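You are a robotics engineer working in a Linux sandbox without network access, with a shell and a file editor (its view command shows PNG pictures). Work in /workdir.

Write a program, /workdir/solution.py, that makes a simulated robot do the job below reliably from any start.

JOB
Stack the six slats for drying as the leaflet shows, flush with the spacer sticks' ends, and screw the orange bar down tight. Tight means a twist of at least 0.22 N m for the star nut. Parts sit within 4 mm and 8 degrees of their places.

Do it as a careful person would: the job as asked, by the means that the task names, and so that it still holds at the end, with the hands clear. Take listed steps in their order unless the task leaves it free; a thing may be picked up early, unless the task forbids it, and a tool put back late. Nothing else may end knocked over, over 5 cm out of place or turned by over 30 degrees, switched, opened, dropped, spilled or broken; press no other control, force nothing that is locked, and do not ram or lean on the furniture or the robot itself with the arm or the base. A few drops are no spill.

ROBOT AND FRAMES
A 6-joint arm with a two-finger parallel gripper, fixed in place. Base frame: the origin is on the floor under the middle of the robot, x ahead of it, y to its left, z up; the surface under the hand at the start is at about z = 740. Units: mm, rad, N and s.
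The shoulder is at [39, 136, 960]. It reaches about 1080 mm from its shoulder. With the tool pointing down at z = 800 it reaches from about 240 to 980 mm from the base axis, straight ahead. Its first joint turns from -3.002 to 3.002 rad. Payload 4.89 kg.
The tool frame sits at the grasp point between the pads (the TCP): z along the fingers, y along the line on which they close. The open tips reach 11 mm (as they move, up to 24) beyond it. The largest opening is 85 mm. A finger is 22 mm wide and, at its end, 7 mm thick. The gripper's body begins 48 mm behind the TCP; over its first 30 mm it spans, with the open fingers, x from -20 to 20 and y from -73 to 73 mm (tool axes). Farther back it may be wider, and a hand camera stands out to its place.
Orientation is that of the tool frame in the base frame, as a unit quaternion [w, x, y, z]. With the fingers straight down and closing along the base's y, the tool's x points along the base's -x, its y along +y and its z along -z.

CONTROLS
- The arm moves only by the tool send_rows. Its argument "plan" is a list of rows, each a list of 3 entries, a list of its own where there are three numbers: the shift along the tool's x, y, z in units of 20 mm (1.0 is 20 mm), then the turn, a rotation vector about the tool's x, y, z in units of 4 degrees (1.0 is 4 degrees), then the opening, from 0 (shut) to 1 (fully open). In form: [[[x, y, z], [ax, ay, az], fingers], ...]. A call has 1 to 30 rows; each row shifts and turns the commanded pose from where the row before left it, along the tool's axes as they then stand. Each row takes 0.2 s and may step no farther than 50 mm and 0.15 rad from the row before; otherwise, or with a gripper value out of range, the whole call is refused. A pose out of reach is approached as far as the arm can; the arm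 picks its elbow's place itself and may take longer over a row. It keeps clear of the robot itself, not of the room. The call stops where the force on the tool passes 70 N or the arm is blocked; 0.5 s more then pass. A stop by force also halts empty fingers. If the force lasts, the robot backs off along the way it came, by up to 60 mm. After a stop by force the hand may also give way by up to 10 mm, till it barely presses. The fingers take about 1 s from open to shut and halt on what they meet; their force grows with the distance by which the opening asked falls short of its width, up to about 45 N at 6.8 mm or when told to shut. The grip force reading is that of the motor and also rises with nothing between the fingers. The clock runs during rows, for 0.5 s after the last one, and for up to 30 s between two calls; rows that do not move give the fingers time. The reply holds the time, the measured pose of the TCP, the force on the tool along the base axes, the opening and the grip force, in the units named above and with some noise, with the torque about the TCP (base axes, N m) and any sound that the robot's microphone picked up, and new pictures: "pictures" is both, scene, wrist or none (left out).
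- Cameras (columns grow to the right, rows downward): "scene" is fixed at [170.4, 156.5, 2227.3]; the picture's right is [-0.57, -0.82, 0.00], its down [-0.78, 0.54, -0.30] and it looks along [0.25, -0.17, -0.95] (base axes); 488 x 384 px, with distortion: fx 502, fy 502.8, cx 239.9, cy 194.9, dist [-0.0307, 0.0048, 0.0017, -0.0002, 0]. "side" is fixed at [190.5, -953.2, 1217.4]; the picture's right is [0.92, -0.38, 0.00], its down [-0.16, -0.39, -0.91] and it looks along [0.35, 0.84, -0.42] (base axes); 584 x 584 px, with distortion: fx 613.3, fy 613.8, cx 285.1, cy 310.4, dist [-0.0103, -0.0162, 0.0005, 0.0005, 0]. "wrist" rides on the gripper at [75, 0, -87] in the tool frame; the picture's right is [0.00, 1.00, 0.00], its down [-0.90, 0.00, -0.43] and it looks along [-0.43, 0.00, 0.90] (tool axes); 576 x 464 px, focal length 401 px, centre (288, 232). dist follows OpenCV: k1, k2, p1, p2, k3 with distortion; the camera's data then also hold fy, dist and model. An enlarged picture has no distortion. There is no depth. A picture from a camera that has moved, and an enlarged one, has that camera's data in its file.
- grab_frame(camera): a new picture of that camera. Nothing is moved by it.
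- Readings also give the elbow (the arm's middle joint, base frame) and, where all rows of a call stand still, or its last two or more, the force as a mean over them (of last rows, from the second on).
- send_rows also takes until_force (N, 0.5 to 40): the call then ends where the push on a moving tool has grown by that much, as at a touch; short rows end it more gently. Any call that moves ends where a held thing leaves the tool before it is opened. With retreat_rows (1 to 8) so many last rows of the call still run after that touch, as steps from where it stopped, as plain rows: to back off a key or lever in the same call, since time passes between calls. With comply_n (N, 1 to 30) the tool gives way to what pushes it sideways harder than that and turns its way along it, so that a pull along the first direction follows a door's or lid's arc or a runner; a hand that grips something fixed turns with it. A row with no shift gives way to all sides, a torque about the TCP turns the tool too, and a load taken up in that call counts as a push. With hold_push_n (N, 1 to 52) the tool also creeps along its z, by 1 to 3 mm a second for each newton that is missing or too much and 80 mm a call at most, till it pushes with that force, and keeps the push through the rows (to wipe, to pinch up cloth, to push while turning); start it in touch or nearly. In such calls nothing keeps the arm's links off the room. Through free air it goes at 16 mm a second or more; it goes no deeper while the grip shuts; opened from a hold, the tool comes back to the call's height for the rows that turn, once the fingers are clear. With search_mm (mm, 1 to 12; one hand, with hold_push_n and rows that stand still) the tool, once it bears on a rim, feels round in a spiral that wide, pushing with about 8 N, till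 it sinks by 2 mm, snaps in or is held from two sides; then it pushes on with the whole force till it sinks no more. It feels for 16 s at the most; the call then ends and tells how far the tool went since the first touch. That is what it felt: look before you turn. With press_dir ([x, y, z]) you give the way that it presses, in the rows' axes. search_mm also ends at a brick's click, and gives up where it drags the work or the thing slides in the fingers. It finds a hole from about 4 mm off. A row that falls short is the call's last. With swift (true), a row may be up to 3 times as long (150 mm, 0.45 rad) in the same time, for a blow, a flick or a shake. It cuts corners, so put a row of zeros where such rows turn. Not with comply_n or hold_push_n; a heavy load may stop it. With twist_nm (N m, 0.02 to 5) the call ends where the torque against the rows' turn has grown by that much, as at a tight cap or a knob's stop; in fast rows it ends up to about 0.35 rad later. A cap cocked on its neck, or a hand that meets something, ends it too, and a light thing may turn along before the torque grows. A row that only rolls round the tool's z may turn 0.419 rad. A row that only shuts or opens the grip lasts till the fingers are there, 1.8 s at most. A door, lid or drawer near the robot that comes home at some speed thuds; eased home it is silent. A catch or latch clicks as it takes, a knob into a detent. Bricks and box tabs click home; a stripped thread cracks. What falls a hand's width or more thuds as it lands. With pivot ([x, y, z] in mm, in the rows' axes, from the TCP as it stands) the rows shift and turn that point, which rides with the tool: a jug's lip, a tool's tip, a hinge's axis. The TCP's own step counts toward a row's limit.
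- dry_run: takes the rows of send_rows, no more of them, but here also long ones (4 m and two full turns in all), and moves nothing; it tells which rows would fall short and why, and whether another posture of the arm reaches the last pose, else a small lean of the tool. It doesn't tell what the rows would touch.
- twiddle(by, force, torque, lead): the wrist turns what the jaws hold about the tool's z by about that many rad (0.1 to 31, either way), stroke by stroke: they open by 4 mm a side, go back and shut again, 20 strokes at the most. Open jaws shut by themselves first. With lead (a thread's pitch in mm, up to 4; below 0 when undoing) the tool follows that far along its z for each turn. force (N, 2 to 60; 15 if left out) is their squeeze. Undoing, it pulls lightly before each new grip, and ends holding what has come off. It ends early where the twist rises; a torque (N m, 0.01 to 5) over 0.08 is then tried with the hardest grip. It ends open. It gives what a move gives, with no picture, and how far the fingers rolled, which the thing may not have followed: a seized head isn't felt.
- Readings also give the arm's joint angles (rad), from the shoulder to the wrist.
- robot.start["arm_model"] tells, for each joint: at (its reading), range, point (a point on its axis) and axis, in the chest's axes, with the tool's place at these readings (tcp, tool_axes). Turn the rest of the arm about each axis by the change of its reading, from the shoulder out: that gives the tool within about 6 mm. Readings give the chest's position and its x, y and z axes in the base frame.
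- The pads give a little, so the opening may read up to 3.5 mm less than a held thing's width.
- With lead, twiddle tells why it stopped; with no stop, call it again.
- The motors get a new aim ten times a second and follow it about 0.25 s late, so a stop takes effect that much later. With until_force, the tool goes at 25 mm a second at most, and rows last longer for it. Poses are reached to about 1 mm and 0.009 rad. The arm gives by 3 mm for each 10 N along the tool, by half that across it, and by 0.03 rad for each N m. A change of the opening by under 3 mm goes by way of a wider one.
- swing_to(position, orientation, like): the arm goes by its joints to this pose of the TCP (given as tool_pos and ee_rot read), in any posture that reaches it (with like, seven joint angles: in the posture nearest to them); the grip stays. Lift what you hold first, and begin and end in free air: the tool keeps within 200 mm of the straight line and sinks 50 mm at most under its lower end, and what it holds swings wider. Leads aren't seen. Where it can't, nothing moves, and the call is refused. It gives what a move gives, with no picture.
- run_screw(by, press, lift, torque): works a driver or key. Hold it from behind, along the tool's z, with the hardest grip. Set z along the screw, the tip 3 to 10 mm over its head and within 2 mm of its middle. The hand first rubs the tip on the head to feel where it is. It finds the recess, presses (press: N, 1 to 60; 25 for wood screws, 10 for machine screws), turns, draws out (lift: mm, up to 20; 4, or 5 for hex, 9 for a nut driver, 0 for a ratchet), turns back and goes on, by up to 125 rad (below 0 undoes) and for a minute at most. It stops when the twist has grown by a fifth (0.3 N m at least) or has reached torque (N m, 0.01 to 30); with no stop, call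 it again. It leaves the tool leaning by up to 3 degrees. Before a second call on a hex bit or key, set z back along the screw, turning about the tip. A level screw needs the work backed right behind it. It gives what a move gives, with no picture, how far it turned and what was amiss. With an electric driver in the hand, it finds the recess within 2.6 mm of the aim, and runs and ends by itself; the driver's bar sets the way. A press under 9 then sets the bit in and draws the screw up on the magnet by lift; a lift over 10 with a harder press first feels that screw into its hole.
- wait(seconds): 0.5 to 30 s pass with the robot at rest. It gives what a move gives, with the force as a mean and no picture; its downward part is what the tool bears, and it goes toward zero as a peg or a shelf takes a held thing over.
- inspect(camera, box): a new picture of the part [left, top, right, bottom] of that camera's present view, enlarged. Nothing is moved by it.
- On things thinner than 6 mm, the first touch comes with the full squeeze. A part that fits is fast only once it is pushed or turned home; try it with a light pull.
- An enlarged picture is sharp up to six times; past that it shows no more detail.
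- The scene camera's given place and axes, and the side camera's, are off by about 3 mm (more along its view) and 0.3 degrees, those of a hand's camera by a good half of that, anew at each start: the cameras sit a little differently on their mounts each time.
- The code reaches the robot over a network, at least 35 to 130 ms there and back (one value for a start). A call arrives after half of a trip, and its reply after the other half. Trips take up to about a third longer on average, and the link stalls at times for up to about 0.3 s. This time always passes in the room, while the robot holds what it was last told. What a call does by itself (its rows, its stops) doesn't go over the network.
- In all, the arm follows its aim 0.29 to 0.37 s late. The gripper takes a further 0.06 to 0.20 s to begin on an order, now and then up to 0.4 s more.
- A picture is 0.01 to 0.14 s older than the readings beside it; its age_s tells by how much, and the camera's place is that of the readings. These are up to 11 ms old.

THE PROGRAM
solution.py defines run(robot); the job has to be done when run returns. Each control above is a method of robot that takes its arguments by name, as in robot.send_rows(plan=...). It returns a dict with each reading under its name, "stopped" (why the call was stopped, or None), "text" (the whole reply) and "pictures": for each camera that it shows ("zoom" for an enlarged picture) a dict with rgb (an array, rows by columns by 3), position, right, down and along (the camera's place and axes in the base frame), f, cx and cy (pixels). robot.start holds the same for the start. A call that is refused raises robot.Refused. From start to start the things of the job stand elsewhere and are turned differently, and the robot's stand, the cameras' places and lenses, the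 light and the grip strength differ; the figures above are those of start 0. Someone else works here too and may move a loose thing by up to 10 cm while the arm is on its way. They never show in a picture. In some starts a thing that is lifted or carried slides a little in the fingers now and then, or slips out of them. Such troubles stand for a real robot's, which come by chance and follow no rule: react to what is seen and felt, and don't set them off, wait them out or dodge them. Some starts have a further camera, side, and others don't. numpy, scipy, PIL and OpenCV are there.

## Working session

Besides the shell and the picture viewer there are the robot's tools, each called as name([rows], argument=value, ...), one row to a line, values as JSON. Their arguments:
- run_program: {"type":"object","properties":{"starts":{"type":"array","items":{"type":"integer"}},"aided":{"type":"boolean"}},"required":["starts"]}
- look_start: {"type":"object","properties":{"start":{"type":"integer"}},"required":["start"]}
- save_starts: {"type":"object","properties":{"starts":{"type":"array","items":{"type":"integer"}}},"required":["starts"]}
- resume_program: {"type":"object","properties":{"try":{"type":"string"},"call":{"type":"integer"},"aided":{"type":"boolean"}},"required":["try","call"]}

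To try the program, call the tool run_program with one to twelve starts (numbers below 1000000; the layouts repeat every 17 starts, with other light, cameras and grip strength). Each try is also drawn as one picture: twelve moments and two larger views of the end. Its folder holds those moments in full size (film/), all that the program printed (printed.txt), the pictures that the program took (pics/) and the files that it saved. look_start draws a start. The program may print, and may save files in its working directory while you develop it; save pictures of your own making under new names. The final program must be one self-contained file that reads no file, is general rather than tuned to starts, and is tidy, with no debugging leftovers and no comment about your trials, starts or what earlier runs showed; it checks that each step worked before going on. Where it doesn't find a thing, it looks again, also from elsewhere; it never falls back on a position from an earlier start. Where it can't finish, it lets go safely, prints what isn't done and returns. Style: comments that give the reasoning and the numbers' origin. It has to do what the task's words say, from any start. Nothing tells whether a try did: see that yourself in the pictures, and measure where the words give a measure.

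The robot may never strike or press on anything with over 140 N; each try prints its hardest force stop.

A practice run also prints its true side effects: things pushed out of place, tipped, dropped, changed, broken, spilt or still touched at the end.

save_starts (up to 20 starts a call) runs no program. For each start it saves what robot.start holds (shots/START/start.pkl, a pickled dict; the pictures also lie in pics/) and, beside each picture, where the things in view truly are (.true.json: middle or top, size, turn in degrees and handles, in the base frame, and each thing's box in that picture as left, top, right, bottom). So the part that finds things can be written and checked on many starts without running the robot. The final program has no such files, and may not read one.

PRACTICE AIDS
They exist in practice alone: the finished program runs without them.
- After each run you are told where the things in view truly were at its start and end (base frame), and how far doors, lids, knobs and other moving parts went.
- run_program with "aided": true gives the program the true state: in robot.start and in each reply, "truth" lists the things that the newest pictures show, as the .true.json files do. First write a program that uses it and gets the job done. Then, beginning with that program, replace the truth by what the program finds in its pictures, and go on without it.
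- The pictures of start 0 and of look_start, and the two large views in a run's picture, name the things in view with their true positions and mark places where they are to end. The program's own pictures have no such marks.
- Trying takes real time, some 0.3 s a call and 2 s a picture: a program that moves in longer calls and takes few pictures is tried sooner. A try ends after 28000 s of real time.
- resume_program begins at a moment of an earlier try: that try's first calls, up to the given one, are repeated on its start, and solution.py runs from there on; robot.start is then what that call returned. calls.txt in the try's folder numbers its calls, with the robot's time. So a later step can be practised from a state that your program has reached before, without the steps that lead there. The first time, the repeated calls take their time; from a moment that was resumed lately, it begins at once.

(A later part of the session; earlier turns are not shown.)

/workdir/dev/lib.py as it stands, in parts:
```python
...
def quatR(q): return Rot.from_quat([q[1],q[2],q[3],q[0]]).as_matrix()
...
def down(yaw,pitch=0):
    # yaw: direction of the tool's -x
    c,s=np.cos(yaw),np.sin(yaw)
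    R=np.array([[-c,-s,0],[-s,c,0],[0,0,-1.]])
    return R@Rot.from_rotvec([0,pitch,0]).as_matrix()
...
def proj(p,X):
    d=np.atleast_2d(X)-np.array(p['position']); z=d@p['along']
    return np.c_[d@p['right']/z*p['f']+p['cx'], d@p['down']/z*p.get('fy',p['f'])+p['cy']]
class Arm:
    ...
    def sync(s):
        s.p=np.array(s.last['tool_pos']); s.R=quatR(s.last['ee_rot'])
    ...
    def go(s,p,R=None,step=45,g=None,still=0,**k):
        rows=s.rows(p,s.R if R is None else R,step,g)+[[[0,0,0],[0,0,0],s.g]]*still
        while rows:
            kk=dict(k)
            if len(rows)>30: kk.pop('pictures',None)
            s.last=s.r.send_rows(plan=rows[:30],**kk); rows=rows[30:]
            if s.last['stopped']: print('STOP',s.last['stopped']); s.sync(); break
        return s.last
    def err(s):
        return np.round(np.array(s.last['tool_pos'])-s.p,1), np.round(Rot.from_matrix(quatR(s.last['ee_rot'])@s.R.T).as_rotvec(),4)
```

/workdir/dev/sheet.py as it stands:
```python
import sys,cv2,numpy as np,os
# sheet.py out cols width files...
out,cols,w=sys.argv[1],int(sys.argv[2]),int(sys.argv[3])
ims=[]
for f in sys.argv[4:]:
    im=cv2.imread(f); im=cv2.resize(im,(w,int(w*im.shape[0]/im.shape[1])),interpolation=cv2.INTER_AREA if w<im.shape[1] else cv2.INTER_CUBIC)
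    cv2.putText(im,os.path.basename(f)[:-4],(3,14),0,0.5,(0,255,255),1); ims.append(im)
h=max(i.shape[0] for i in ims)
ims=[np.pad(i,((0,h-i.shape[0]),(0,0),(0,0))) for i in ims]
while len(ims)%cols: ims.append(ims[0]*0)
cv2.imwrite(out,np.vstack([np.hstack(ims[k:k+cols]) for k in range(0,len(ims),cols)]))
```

```bash
cd /workdir; d=$(ls -d runs/* | tail -1); cat $d/printed.txt | cut -c1-150; python3 dev/sheet.py dev/a.png 3 500 $d/w_*.png $d/film/11*.png
```

```text
grip 13.7 [756.6, -13.3, 764.1] [ 0.2 -0.1  0.6] [-1.6, 0.4, 1.7] [-0.02, 0.05, 0.07] 50.0 28.1
above 21.4 [709.6, -266.0, 798.4] [-0.9 -0.3 -0.5] [0.7, -0.4, -2.0] [-0.04, -0.01, 0.02] 50.0 27.6
STOP stopped in row 15: the force on the tool changed by as much as was asked; the commanded pose now lies on the row's line, as far along as the tool
down 25.1 [710.8, -265.5, 787.9] [0. 0. 0.] [-0.4, 0.0, 0.3] [0.08, -0.13, 0.01] 50.0 27.2
open 26.9 [710.3, -265.9, 787.7] [-0.5 -0.4 -0.2] [0.6, 0.0, 0.6] [0.0, 0.01, -0.01] 56.4 0.0
grip 38.8 [459.7, -324.3, 763.9] [-0.6 -0.3  0.4] [0.6, 0.3, 0.8] [-0.01, -0.04, 0.03] 50.0 27.4
above 46.1 [653.5, -210.3, 797.7] [-0.9 -1.4  0.8] [0.6, 0.1, -0.2] [0.01, 0.04, 0.01] 50.0 27.4
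STOP stopped in row 13: the force on the tool changed by as much as was asked; the commanded pose now lies on the row's line, as far along as the tool
down 49.4 [654.3, -209.4, 788.1] [0. 0. 0.] [1.0, -0.8, 0.3] [0.07, -0.09, -0.03] 50.0 27.4
open 51.4 [654.3, -209.5, 788.1] [ 0.  -0.1  0. ] [0.5, 0.5, 0.1] [-0.01, 0.0, -0.02] 56.3 0.1
grip 62.3 [871.6, -249.4, 765.5] [-0.8 -0.4 -1.5] [-0.5, 0.2, 1.5] [0.0, 0.01, -0.03] 22.1 27.8
above 69.0 [765.3, -200.5, 896.1] [ 0.1  0.4 -1.5] [0.5, 0.2, 0.2] [0.01, -0.02, 0.04] 22.1 28.0
STOP stopped in row 9: the force on the tool changed by as much as was asked; the commanded pose now lies on the row's line, as far along as the tool 
thread 71.6 [765.5, -200.6, 864.6] [0. 0. 0.] [0.1, 0.2, -0.4] [-0.01, 0.0, -0.03] 22.1 27.4
STOP stopped in row 6: the force on the tool changed by as much as was asked; the commanded pose now lies on the row's line, as far along as the tool 
down 73.5 [765.6, -200.5, 862.9] [0. 0. 0.] [0.3, 0.9, -1.4] [-0.03, -0.02, -0.02] 22.1 28.2
open 75.2 [765.6, -200.5, 862.9] [0. 0. 0.] [0.0, 0.3, -0.1] [-0.03, 0.01, -0.03] 28.0 0.1
grip 86.5 [649.6, -549.9, 767.3] [-2.1  0.7  0.3] [-0.6, 0.6, -0.3] [0.05, 0.01, 0.01] 21.8 27.8
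above 92.5 [644.7, -320.3, 897.3] [-1.4  0.4 -0.3] [-0.3, 0.8, -0.5] [-0.02, -0.02, -0.01] 21.8 27.3
thread 96.8 [644.7, -320.1, 814.3] [-1.4  0.6  0.3] [-0.1, 0.3, -1.2] [-0.01, 0.02, 0.04] 21.8 27.8
STOP stopped in row 12: the force on the tool changed by as much as was asked; the commanded pose now lies on the row's line, as far along as the tool
down 99.9 [645.3, -319.8, 806.2] [0. 0. 0.] [0.0, -0.6, 0.5] [0.02, 0.0, -0.01] 21.8 27.6
open 101.9 [644.5, -319.2, 806.2] [-0.8  0.6  0. ] [-0.4, 0.2, -0.5] [-0.01, -0.03, -0.02] 27.9 0.1
grip 114.7 [815.1, 42.9, 764.0] [-1.8  0.5  0.5] [0.3, -0.3, 0.4] [-0.07, -0.07, -0.02] 50.0 27.8
above 122.1 [710.1, -267.0, 826.1] [-0.1  0.7 -0.4] [-0.1, 0.2, -1.5] [-0.01, 0.0, 0.03] 50.0 27.4
STOP stopped in row 13: the force on the tool changed by as much as was asked; the commanded pose now lies on the row's line, as far along as the tool
down 125.4 [709.8, -267.7, 817.1] [0. 0. 0.] [0.0, -0.5, 0.8] [-0.05, -0.06, 0.0] 50.0 27.0
open 127.2 [709.8, -267.7, 817.1] [0. 0. 0.] [0.2, 0.7, -0.1] [0.0, 0.01, 0.0] 56.2 0.1
grip 139.3 [418.6, -393.5, 763.9] [-0.3  0.7  0.4] [0.0, -0.3, -0.4] [-0.04, -0.09, -0.01] 50.1 27.8
STOP stopped in row 4: the held thing left the tool; the commanded pose is now the measured one
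above 147.4 [653.6, -210.0, 826.6] [ 0.8 -0.9  0.1] [0.2, 0.1, -0.5] [-0.03, 0.02, -0.05] 0.0 22.3
down 150.9 [653.7, -209.8, 812.6] [ 0.9 -0.7  0.1] [0.7, -0.4, 0.3] [0.0, 0.03, 0.0] 0.0 22.5
open 153.3 [653.7, -209.8, 812.6] [ 0.9 -0.7  0.1] [0.0, 0.2, -0.6] [0.02, 0.01, 0.04] 56.2 0.1
grip 165.2 [633.1, -588.7, 768.8] [-0.4 -0.8  1.8] [1.0, -0.6, 1.1] [-0.01, -0.01, 0.0] 21.9 27.8
above 172.0 [765.6, -200.6, 897.1] [-0.8 -1.2  1.4] [-0.2, 0.8, 0.2] [0.01, 0.01, -0.03] 21.9 28.2
thread 175.2 [766.7, -200.2, 844.4] [ 0.3 -0.8  1.4] [0.1, -0.2, -0.4] [-0.02, 0.03, -0.01] 21.9 27.7
STOP stopped in row 11: the force on the tool changed by as much as was asked; the commanded pose now lies on the row's line, as far along as the tool
down 178.1 [766.4, -200.0, 836.7] [0. 0. 0.] [-0.4, -0.7, 1.0] [-0.01, 0.01, -0.01] 21.9 28.0
open 180.1 [766.3, -200.0, 836.7] [-0.1  0.   0. ] [-0.8, 0.6, 1.1] [0.0, -0.01, -0.02] 27.9 0.0
every row is in reach
STOP stopped in row 13: the force on the tool changed by as much as was asked; the commanded pose now lies on the row's line, as far along as the tool
wall 191.5 [901.9, 124.9, 849.9] [0. 0. 0.] [-1.2, -0.8, -0.6] [0.03, -0.03, 0.06] 84.6 0.0
-411.32401461621464
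```

View /workdir/dev/a.png

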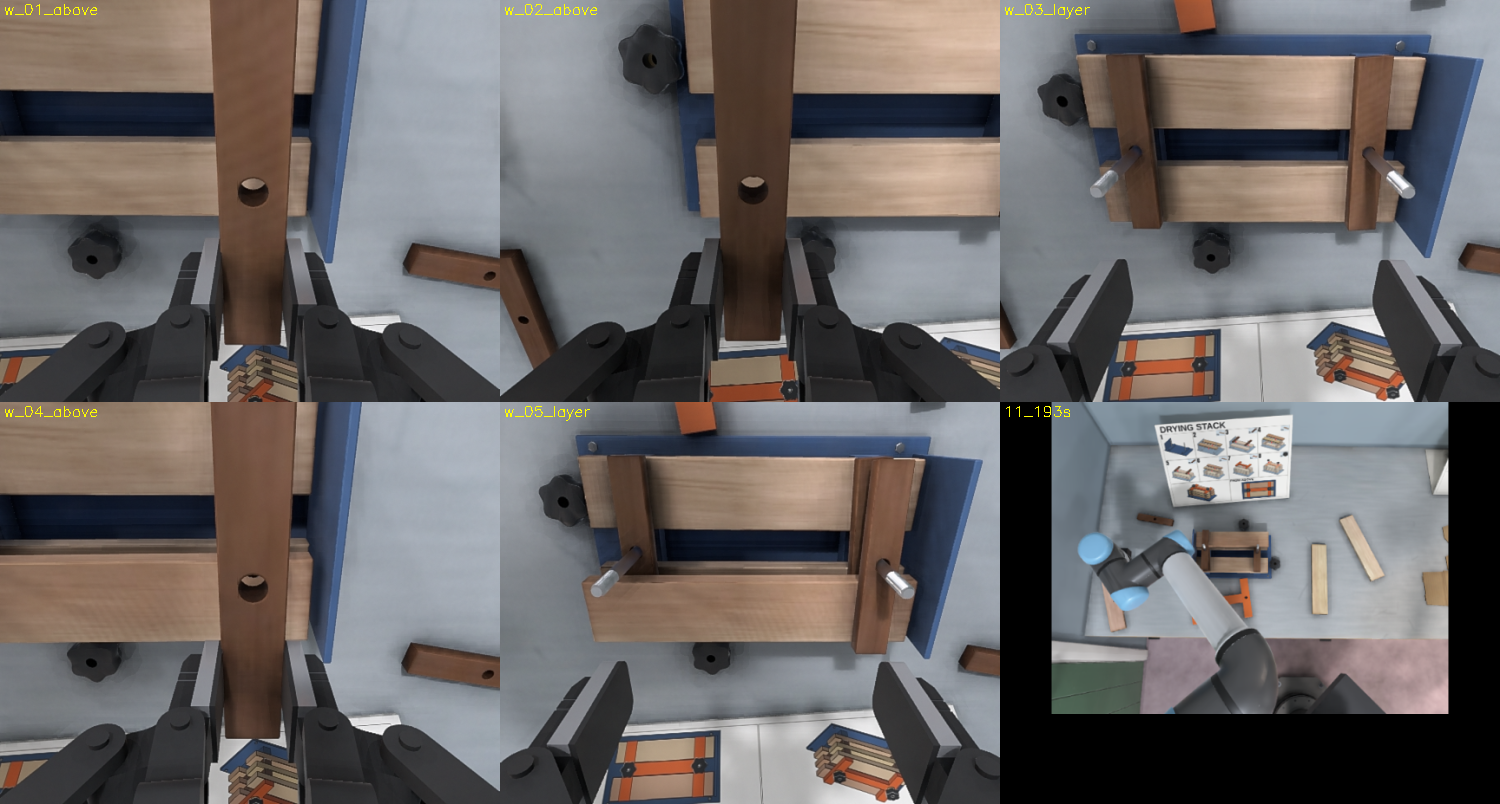

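```bash
cd /workdir; cat > dev/e4.py <<'E'
def run(robot):
    a=Arm(robot); S=[]
    C=np.array([682.2,-237.1]); beta=np.radians(-45)
    eY=np.array([np.cos(beta),np.sin(beta)]); eX=np.array([eY[1],-eY[0]])
    def B(x,y): return C+eX*x+eY*y
    def shot(tag):
        r=robot.grab_frame(camera='wrist'); S.append(dict(tag=tag,pic=r['pictures']['wrist'],pos=a.last['tool_pos'],q=a.last['ee_rot'],w=a.last['width']))
        cv2.imwrite('w_%02d_%s.png'%(len(S),tag),S[-1]['pic']['rgb'][:,:,::-1])
    def zs(tag,X):
        side=robot.start['pictures']['side']; u,v=proj(side,X)[0]; h=35
        r=robot.inspect(camera='side',box=[int(u-h),int(v-h),int(u+h),int(v+h)]); cv2.imwrite('w_z%s.png'%tag,r['pictures']['zoom']['rgb'][:,:,::-1])
    def rep(tag): print(tag,a.last['t'],a.last['tool_pos'],a.err(),a.last['wrist_force'],a.last['ft_torque'],a.last['width'])
    def tx(): print('   |',' | '.join(l for l in a.last['text'].split('\n') if not l.startswith(('chest','elbow','joint','ee_rot','grasp'))))
    def fine(p,R,n=4):
        a.go(p,R,still=1); p=np.array(p)
        for i in range(n):
            e=np.array(a.last['tool_pos'])-p; print('  fine',e.round(1),Rot.from_matrix(quatR(a.last['ee_rot'])@R.T).as_rotvec().round(4))
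            a.go(a.p-e,step=10,still=0)
        print('  fine',(np.array(a.last['tool_pos'])-p).round(1))
    yaw=np.radians(-43)
    a.go([735,-344,950],down(yaw),g=48/85); fine([735,-344,810],down(yaw)); shot('pre'); zs('nut',np.array([735,-344,760]))
    a.go([*a.p[:2],771.6],step=8); a.go(a.p,g=0,still=3); rep('grip'); shot('grip'); a.go([*a.p[:2],905])
    a.go([*B(85,0),905],down(beta)); fine([*B(85,0),900],down(beta)); shot('above')
    a.go([*a.p[:2],880],step=1,until_force=4); rep('touch'); tx(); zs('on',np.r_[B(85,0),865])
    a.last=robot.send_rows(plan=[[[0,0,0],[0,0,0],0]]*3,hold_push_n=8,search_mm=3); tx(); a.sync()
    a.last=robot.twiddle(by=6.3,force=15,lead=1.25,torque=0.3); tx(); a.sync(); shot('tw'); zs('tw',np.r_[B(85,0),865])
    for i in range(4):
        a.last=robot.twiddle(by=31,force=15,lead=1.25,torque=0.3); tx(); a.sync(); zs('tw%d'%i,np.r_[B(85,0),865])
    pickle.dump(S,open('S.pkl','wb'))
E
cat dev/lib.py dev/e4.py > solution.py
```

```text
(no output)
```

run_program(starts=[2], aided=true)

```text
start 2: the program ran to its end; ended at 232 s after 33 calls; force stops 0; side effects: none; picture: runs/008_start2/film.png
truly, at the start (base frame, mm): fresh sawn slat middle [757.0, -13.0, 747.0], turned -52.0 degrees; fresh sawn slat middle [459.0, -324.0, 747.0], turned -42.0 degrees; spacer stick middle [971.0, -134.0, 747.0], turned -146.0 degrees; spacer stick middle [608.0, -566.0, 747.0], turned -43.0 degrees; fresh sawn slat middle [815.0, 43.0, 747.0], turned -45.0 degrees; fresh sawn slat middle [418.0, -393.0, 747.0], turned -45.0 degrees; spacer stick middle [843.0, -265.0, 747.0], turned 29.0 degrees; spacer stick middle [626.0, -527.0, 747.0], turned 136.0 degrees; fresh sawn slat middle [865.0, 145.0, 747.0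], turned 152.0 degrees; fresh sawn slat middle [390.0, -577.0, 747.0], turned -22.0 degrees; press bar middle [596.0, -101.0, 746.0], turned -127.0 degrees; star nut middle [735.0, -344.0, 751.0], turned 137.0 degrees; star nut middle [557.0, -318.0, 751.0], turned 77.0 degrees
truly, at the end (base frame, mm): fresh sawn slat middle [757.0, -13.0, 747.0], turned -52.0 degrees; fresh sawn slat middle [459.0, -324.0, 747.0], turned -42.0 degrees; spacer stick middle [971.0, -134.0, 747.0], turned -146.0 degrees; spacer stick middle [608.0, -566.0, 747.0], turned -43.0 degrees; fresh sawn slat middle [815.0, 43.0, 747.0], turned -45.0 degrees; fresh sawn slat middle [418.0, -393.0, 747.0], turned -45.0 degrees; spacer stick middle [843.0, -265.0, 747.0], turned 29.0 degrees; spacer stick middle [626.0, -527.0, 747.0], turned 136.0 degrees; fresh sawn slat middle [865.0, 145.0, 747.0], turned 152.0 degrees; fresh sawn slat middle [390.0, -577.0, 747.0], turned -22.0 degrees; press bar middle [596.0, -101.0, 746.0], turned -127.0 degrees; star nut middle [622.0, -297.0, 859.0], turned 135.0 degrees; star nut middle [557.0, -318.0, 751.0], turned 77.0 degrees; leaflet middle [905.0, -436.0, 873.0], turned -130.0 degrees

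  fine [-0.2  0.3 -0.1] [-0.0019  0.0007 -0.0012]
  fine [ 0.6 -0.4 -0.3]
grip 13.6 [736.0, -344.0, 771.9] (array([ 0.2, -0.3,  0.3]), array([-0.0019,  0.0007, -0.0012])) [0.0, 0.5, -0.4] [-0.02, -0.03, 0.02] 33.0
  fine [-0.9 -0.1 -0.4] [-0.0023 -0.0055 -0.0005]
  fine [ 0.5 -0.3  0.5] [-0.0015 -0.0037 -0.0005]
  fine [ 0.4 -0.3  0.1] [-0.0015 -0.0037 -0.0005]
  fine [-0.1  0.6  0.1] [-0.0023 -0.0055 -0.0005]
  fine [ 0.6 -0.2  0. ]
STOP stopped in row 14: the force on the tool changed by as much as was asked; the commanded pose now lies on the row's line, as far along as the tool got
touch 25.3 [622.3, -297.0, 887.9] (array([0., 0., 0.]), array([0., 0., 0.])) [-0.4, -0.4, -0.3] [0.02, -0.02, 0.02] 33.0
   | t: 25.3 | tool_pos: [622.3, -297.0, 887.9] | wrist_force: [-0.4, -0.4, -0.3] | ft_torque: [0.02, -0.02, 0.02] | width: 33.0 | stopped in row 14: the force on the tool changed by as much as was asked; the commanded pose now lies on the row's line, as far along as the tool got
   | t: 31.1 | tool_pos: [622.3, -297.1, 887.8] | wrist_force: [-1.0, 0.0, 0.5] | mean force: [-0.99, 0.99, 7.48] | ft_torque: [0.04, 0.06, -0.03] | width: 33.0 | the tool went since the first touch: [0.1, 0.0, -0.1] | stopped in row 3: it sank and bears again, or is held from two sides; the commanded pose is now the measured one
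   | t: 61.7 | tool_pos: [622.2, -297.1, 887.2] | wrist_force: [-0.6, 0.7, 0.0] | mean force: [0.01, -0.09, 0.03] | ft_torque: [-0.01, -0.03, -0.03] | width: 49.3 | fingers rolled: 6.301 | strokes: 4
   | t: 132.5 | tool_pos: [622.2, -296.8, 884.8] | wrist_force: [0.3, 0.0, 0.6] | mean force: [0.0, 0.12, -0.21] | ft_torque: [-0.01, 0.01, 0.01] | width: 49.3 | fingers rolled: 18.326 | strokes: 7
   | t: 205.8 | tool_pos: [621.7, -296.6, 883.5] | wrist_force: [-0.2, 0.3, 0.4] | mean force: [0.02, 0.02, -0.1] | ft_torque: [0.0, 0.0, -0.06] | width: 49.3 | fingers rolled: 12.933 | strokes: 7 | stopped: the twist at the wrist rose to the torque asked for
   | t: 218.5 | tool_pos: [621.7, -296.5, 883.6] | wrist_force: [0.1, -0.8, 1.4] | mean force: [0.07, 0.05, -0.09] | ft_torque: [0.0, 0.0, 0.0] | width: 50.3 | fingers rolled: 0.0 | strokes: 2 | stopped: the twist at the wrist rose to the torque asked for
   | t: 231.9 | tool_pos: [621.7, -296.5, 883.7] | wrist_force: [-0.4, 0.4, 0.6] | mean force: [0.04, 0.3, 0.09] | ft_torque: [0.04, 0.01, -0.01] | width: 49.3 | fingers rolled: 0.0 | strokes: 2 | stopped: the twist at the wrist rose to the torque asked for
```

```bash
cd /workdir; d=$(ls -d runs/* | tail -1); head -12 $d/printed.txt | cut -c1-150; python3 dev/sheet.py dev/a.png 4 420 $d/w_*.png
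```

```text
  fine [ 0.1 -0.8  0. ] [-0.0011  0.0026 -0.0012]
  fine [0.2 0.6 0. ] [-0.0019  0.0007 -0.0012]
  fine [-0.9 -0.4 -0.1] [-0.0019  0.0007 -0.0012]
  fine [-0.2  0.3 -0.1] [-0.0019  0.0007 -0.0012]
  fine [ 0.6 -0.4 -0.3]
grip 13.6 [736.0, -344.0, 771.9] (array([ 0.2, -0.3,  0.3]), array([-0.0019,  0.0007, -0.0012])) [0.0, 0.5, -0.4] [-0.02, -0.03, 0.02] 33.0
  fine [-0.9 -0.1 -0.4] [-0.0023 -0.0055 -0.0005]
  fine [ 0.5 -0.3  0.5] [-0.0015 -0.0037 -0.0005]
  fine [ 0.4 -0.3  0.1] [-0.0015 -0.0037 -0.0005]
  fine [-0.1  0.6  0.1] [-0.0023 -0.0055 -0.0005]
  fine [ 0.6 -0.2  0. ]
STOP stopped in row 14: the force on the tool changed by as much as was asked; the commanded pose now lies on the row's line, as far along as the tool
```

View /workdir/dev/a.png

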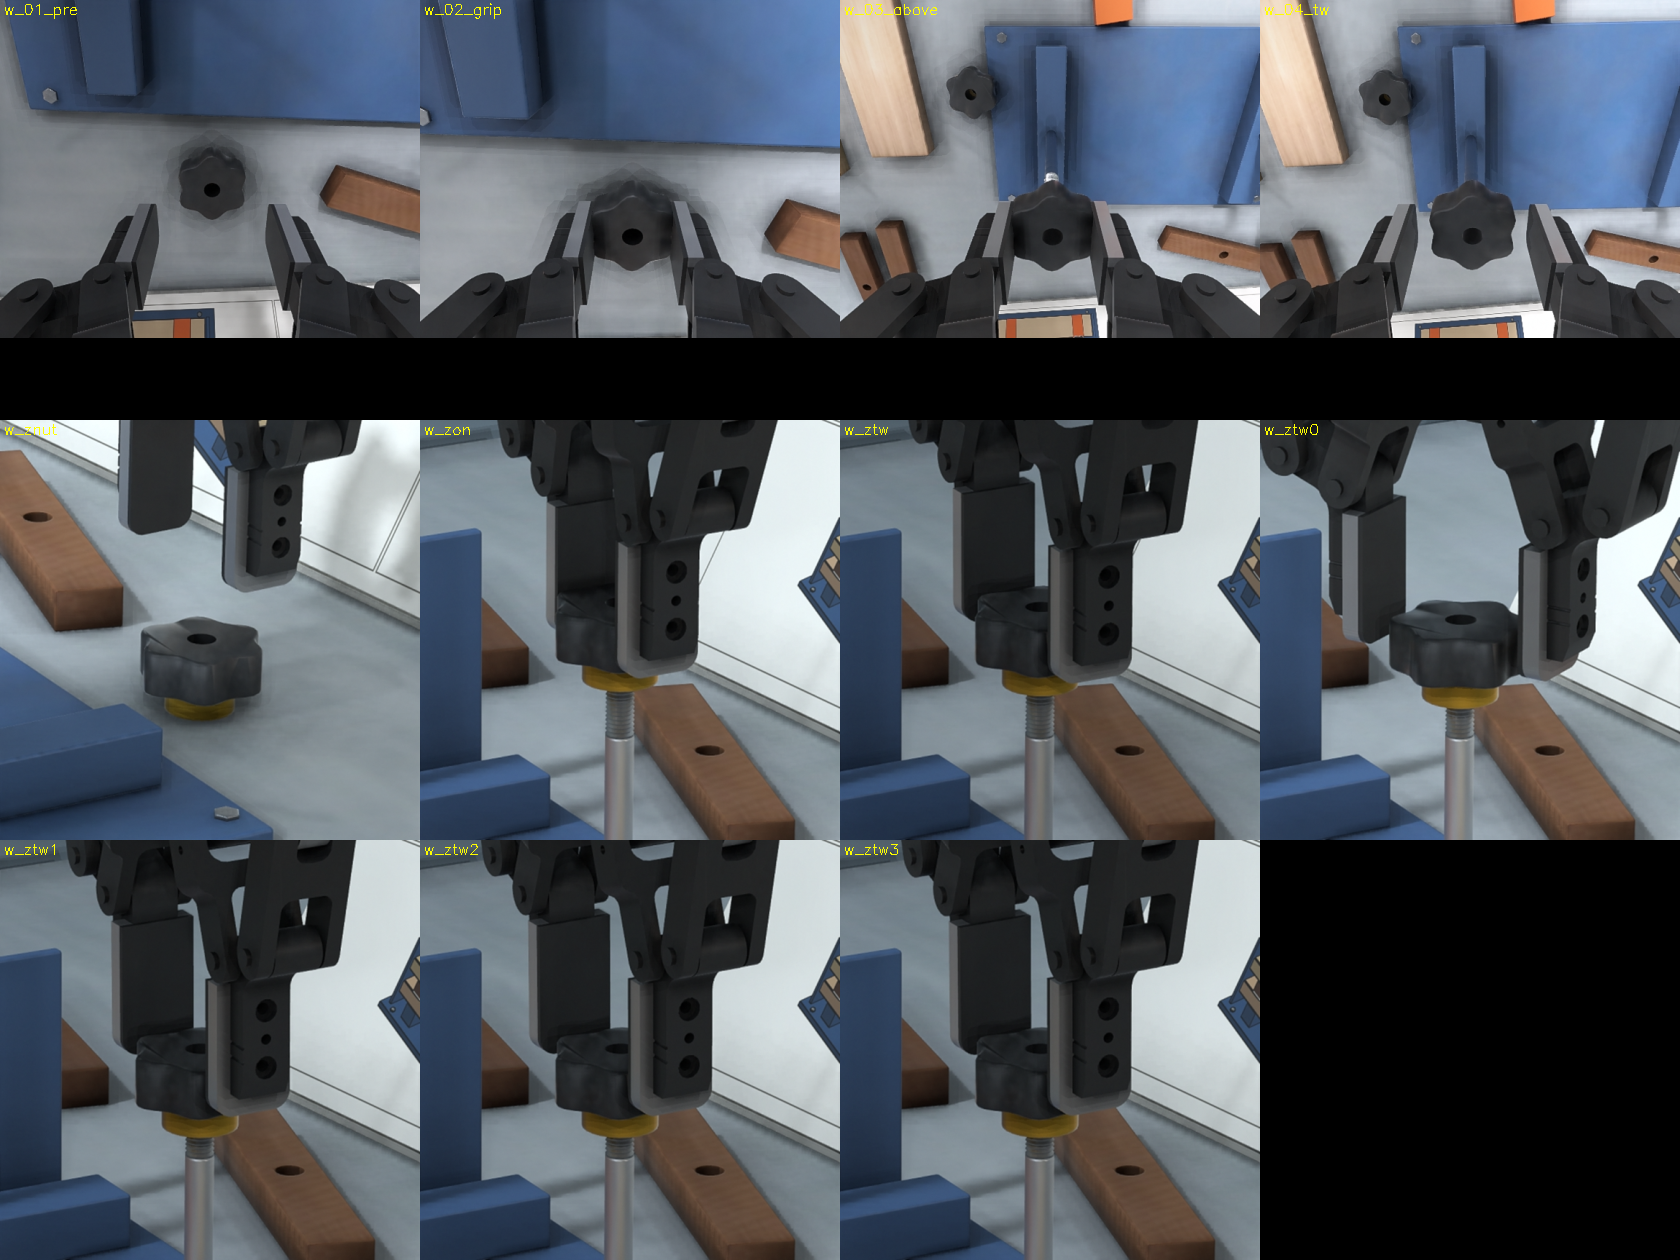

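```bash
cd /workdir; cat > dev/e5.py <<'E'
def projd(p,X):
    d=X-np.array(p['position']); z=d@p['along']; x=d@p['right']/z; y=d@p['down']/z
    if 'dist' in p:
        k1,k2,p1,p2,k3=p['dist']; r=x*x+y*y; s=1+k1*r+k2*r*r+k3*r**3
        x,y=x*s+2*p1*x*y+p2*(r+2*x*x), y*s+p1*(r+2*y*y)+2*p2*x*y
    return np.stack([x*p['f']+p['cx'],y*p.get('fy',p['f'])+p['cy']],-1).astype(np.float32)
def coarse(p):
    gx,gy=np.meshgrid(np.arange(-200,1200,3),np.arange(-1100,1100,3))
    im=np.log(cv2.GaussianBlur(p['rgb'],(0,0),1)+6.); f=(im[...,2]-im[...,1]); f-=np.median(f)
    t=cv2.remap(f.astype(np.float32),projd(p,np.stack([gx,gy,gx*0+748.],-1)),None,cv2.INTER_LINEAR)
    m=cv2.morphologyEx((t>0.22).astype(np.uint8),cv2.MORPH_OPEN,np.ones((3,3)))
    c=max(cv2.findContours(m,0,1)[0],key=cv2.contourArea)
    (x,y),(w,h),a=cv2.minAreaRect(c)
    if w<h: w,h,a=h,w,a+90
    C=np.array([-200+3*x,-1100+3*y]); b=np.radians(a+90)
    if np.cos(b)*C[0]+np.sin(b)*C[1]<0: b+=np.pi
    b=(b+np.pi)%(2*np.pi)-np.pi
    return C,b,w*3,h*3
def run(robot):
    a=Arm(robot); S=[]
    C,beta,w,h=coarse(robot.start['pictures']['scene']); print(C,np.degrees(beta),w,h)
    if w<250 or h<135:
        a.go([300,-350,1080]); C,beta,w,h=coarse(robot.grab_frame(camera='scene')['pictures']['scene']); print(C,np.degrees(beta),w,h)
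    eY=np.array([np.cos(beta),np.sin(beta)]); eX=np.array([eY[1],-eY[0]])
    def B(x,y): return C+eX*x+eY*y
    def at(tag,xy,z,yaw,g=1):
        xy=np.array(xy,float); d=xy-[60,0]; rmax=np.sqrt(800**2-(z+242-960)**2)+100
        if np.linalg.norm(d)>rmax: xy=[60,0]+d*rmax/np.linalg.norm(d)
        r=a.go([*xy,z],down(yaw),g=g,still=1,pictures='wrist')
        S.append(dict(tag=tag,pic=r['pictures']['wrist'],pos=r['tool_pos'],q=r['ee_rot'],w=r['width'],truth=r.get('truth')))
    at('b0',B(0,-60),1060,beta)
    at('s0',B(-270,-195),1060,beta); at('s1',B(-290,40),1060,beta); at('s2',B(380,40),1060,beta); at('s3',B(450,-195),1060,beta); at('s4',B(90,-195),1060,beta)
    at('b1',B(0,-15),940,beta); at('b2',B(-45,0),960,beta-np.pi/2); at('b3',B(45,0),960,beta+np.pi/2); at('b4',B(0,-100),920,beta)
    T={}
    for s in S:
        for t in s['truth']: T[(t['name'],tuple(t['centre']))]=t
    for name,k,back,z in (('fresh sawn slat',2,115,880),('spacer stick',2,70,840),('press bar',1,100,900),('star nut',2,35,840)):
        L=[t for kk,t in T.items() if kk[0]==name and (np.array(t['centre'][:2])-C)@eX>-380 and (np.array(t['centre'][:2])-C)@eY<150][:k]
        for t in L:
            y=np.radians(t['yaw']); y=(y-beta+np.pi/2)%np.pi-np.pi/2+beta; e=np.array([np.cos(y),np.sin(y)])
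            xy=np.array(t['centre'][:2])+e*(75-back); l=(xy-C)@eX,(xy-C)@eY
            a.go([*a.p[:2],920]); a.go([*xy,920],down(y))
            at(name.split()[-1],xy,z if abs(l[0])>230 or abs(l[1])>170 else max(z,885),y)
    pickle.dump(dict(S=S,C=C,beta=beta,T=list(T.values()),scene=robot.start['pictures']['scene']),open('S.pkl','wb'))
E
cat dev/lib.py dev/e5.py > solution.py; python3 - <<'E'
exec(open('solution.py').read())
for i in range(17):
    C,b,w,h=coarse(pickle.load(open(f'shots/{i}/start.pkl','rb'))['pictures']['scene']); print(i,C.round(),round(np.degrees(b),1),round(w),round(h))
E
```

```text
0 [ 592. -113.] -90.0 144 96
1 [379. 612.] 45.0 261 146
2 [ 676. -236.] -45.0 267 148
3 [553. 509.] 45.6 269 148
4 [555. 443.] 45.0 278 148
5 [584. 403.] 45.0 278 146
6 [589. 406.] 44.5 277 150
7 [584. 401.] 45.0 259 146
8 [544. 369.] 45.0 278 151
9 [656. -71.] 0.0 294 147
10 [588. 549.] 45.7 273 145
11 [556. 447.] 45.0 274 146
12 [592. 480.] 45.0 265 151
13 [548. 434.] 45.0 259 146
14 [628. 432.] 45.0 257 146
15 [ 398. -518.] -45.0 265 151
16 [555. 506.] 45.0 265 148
```

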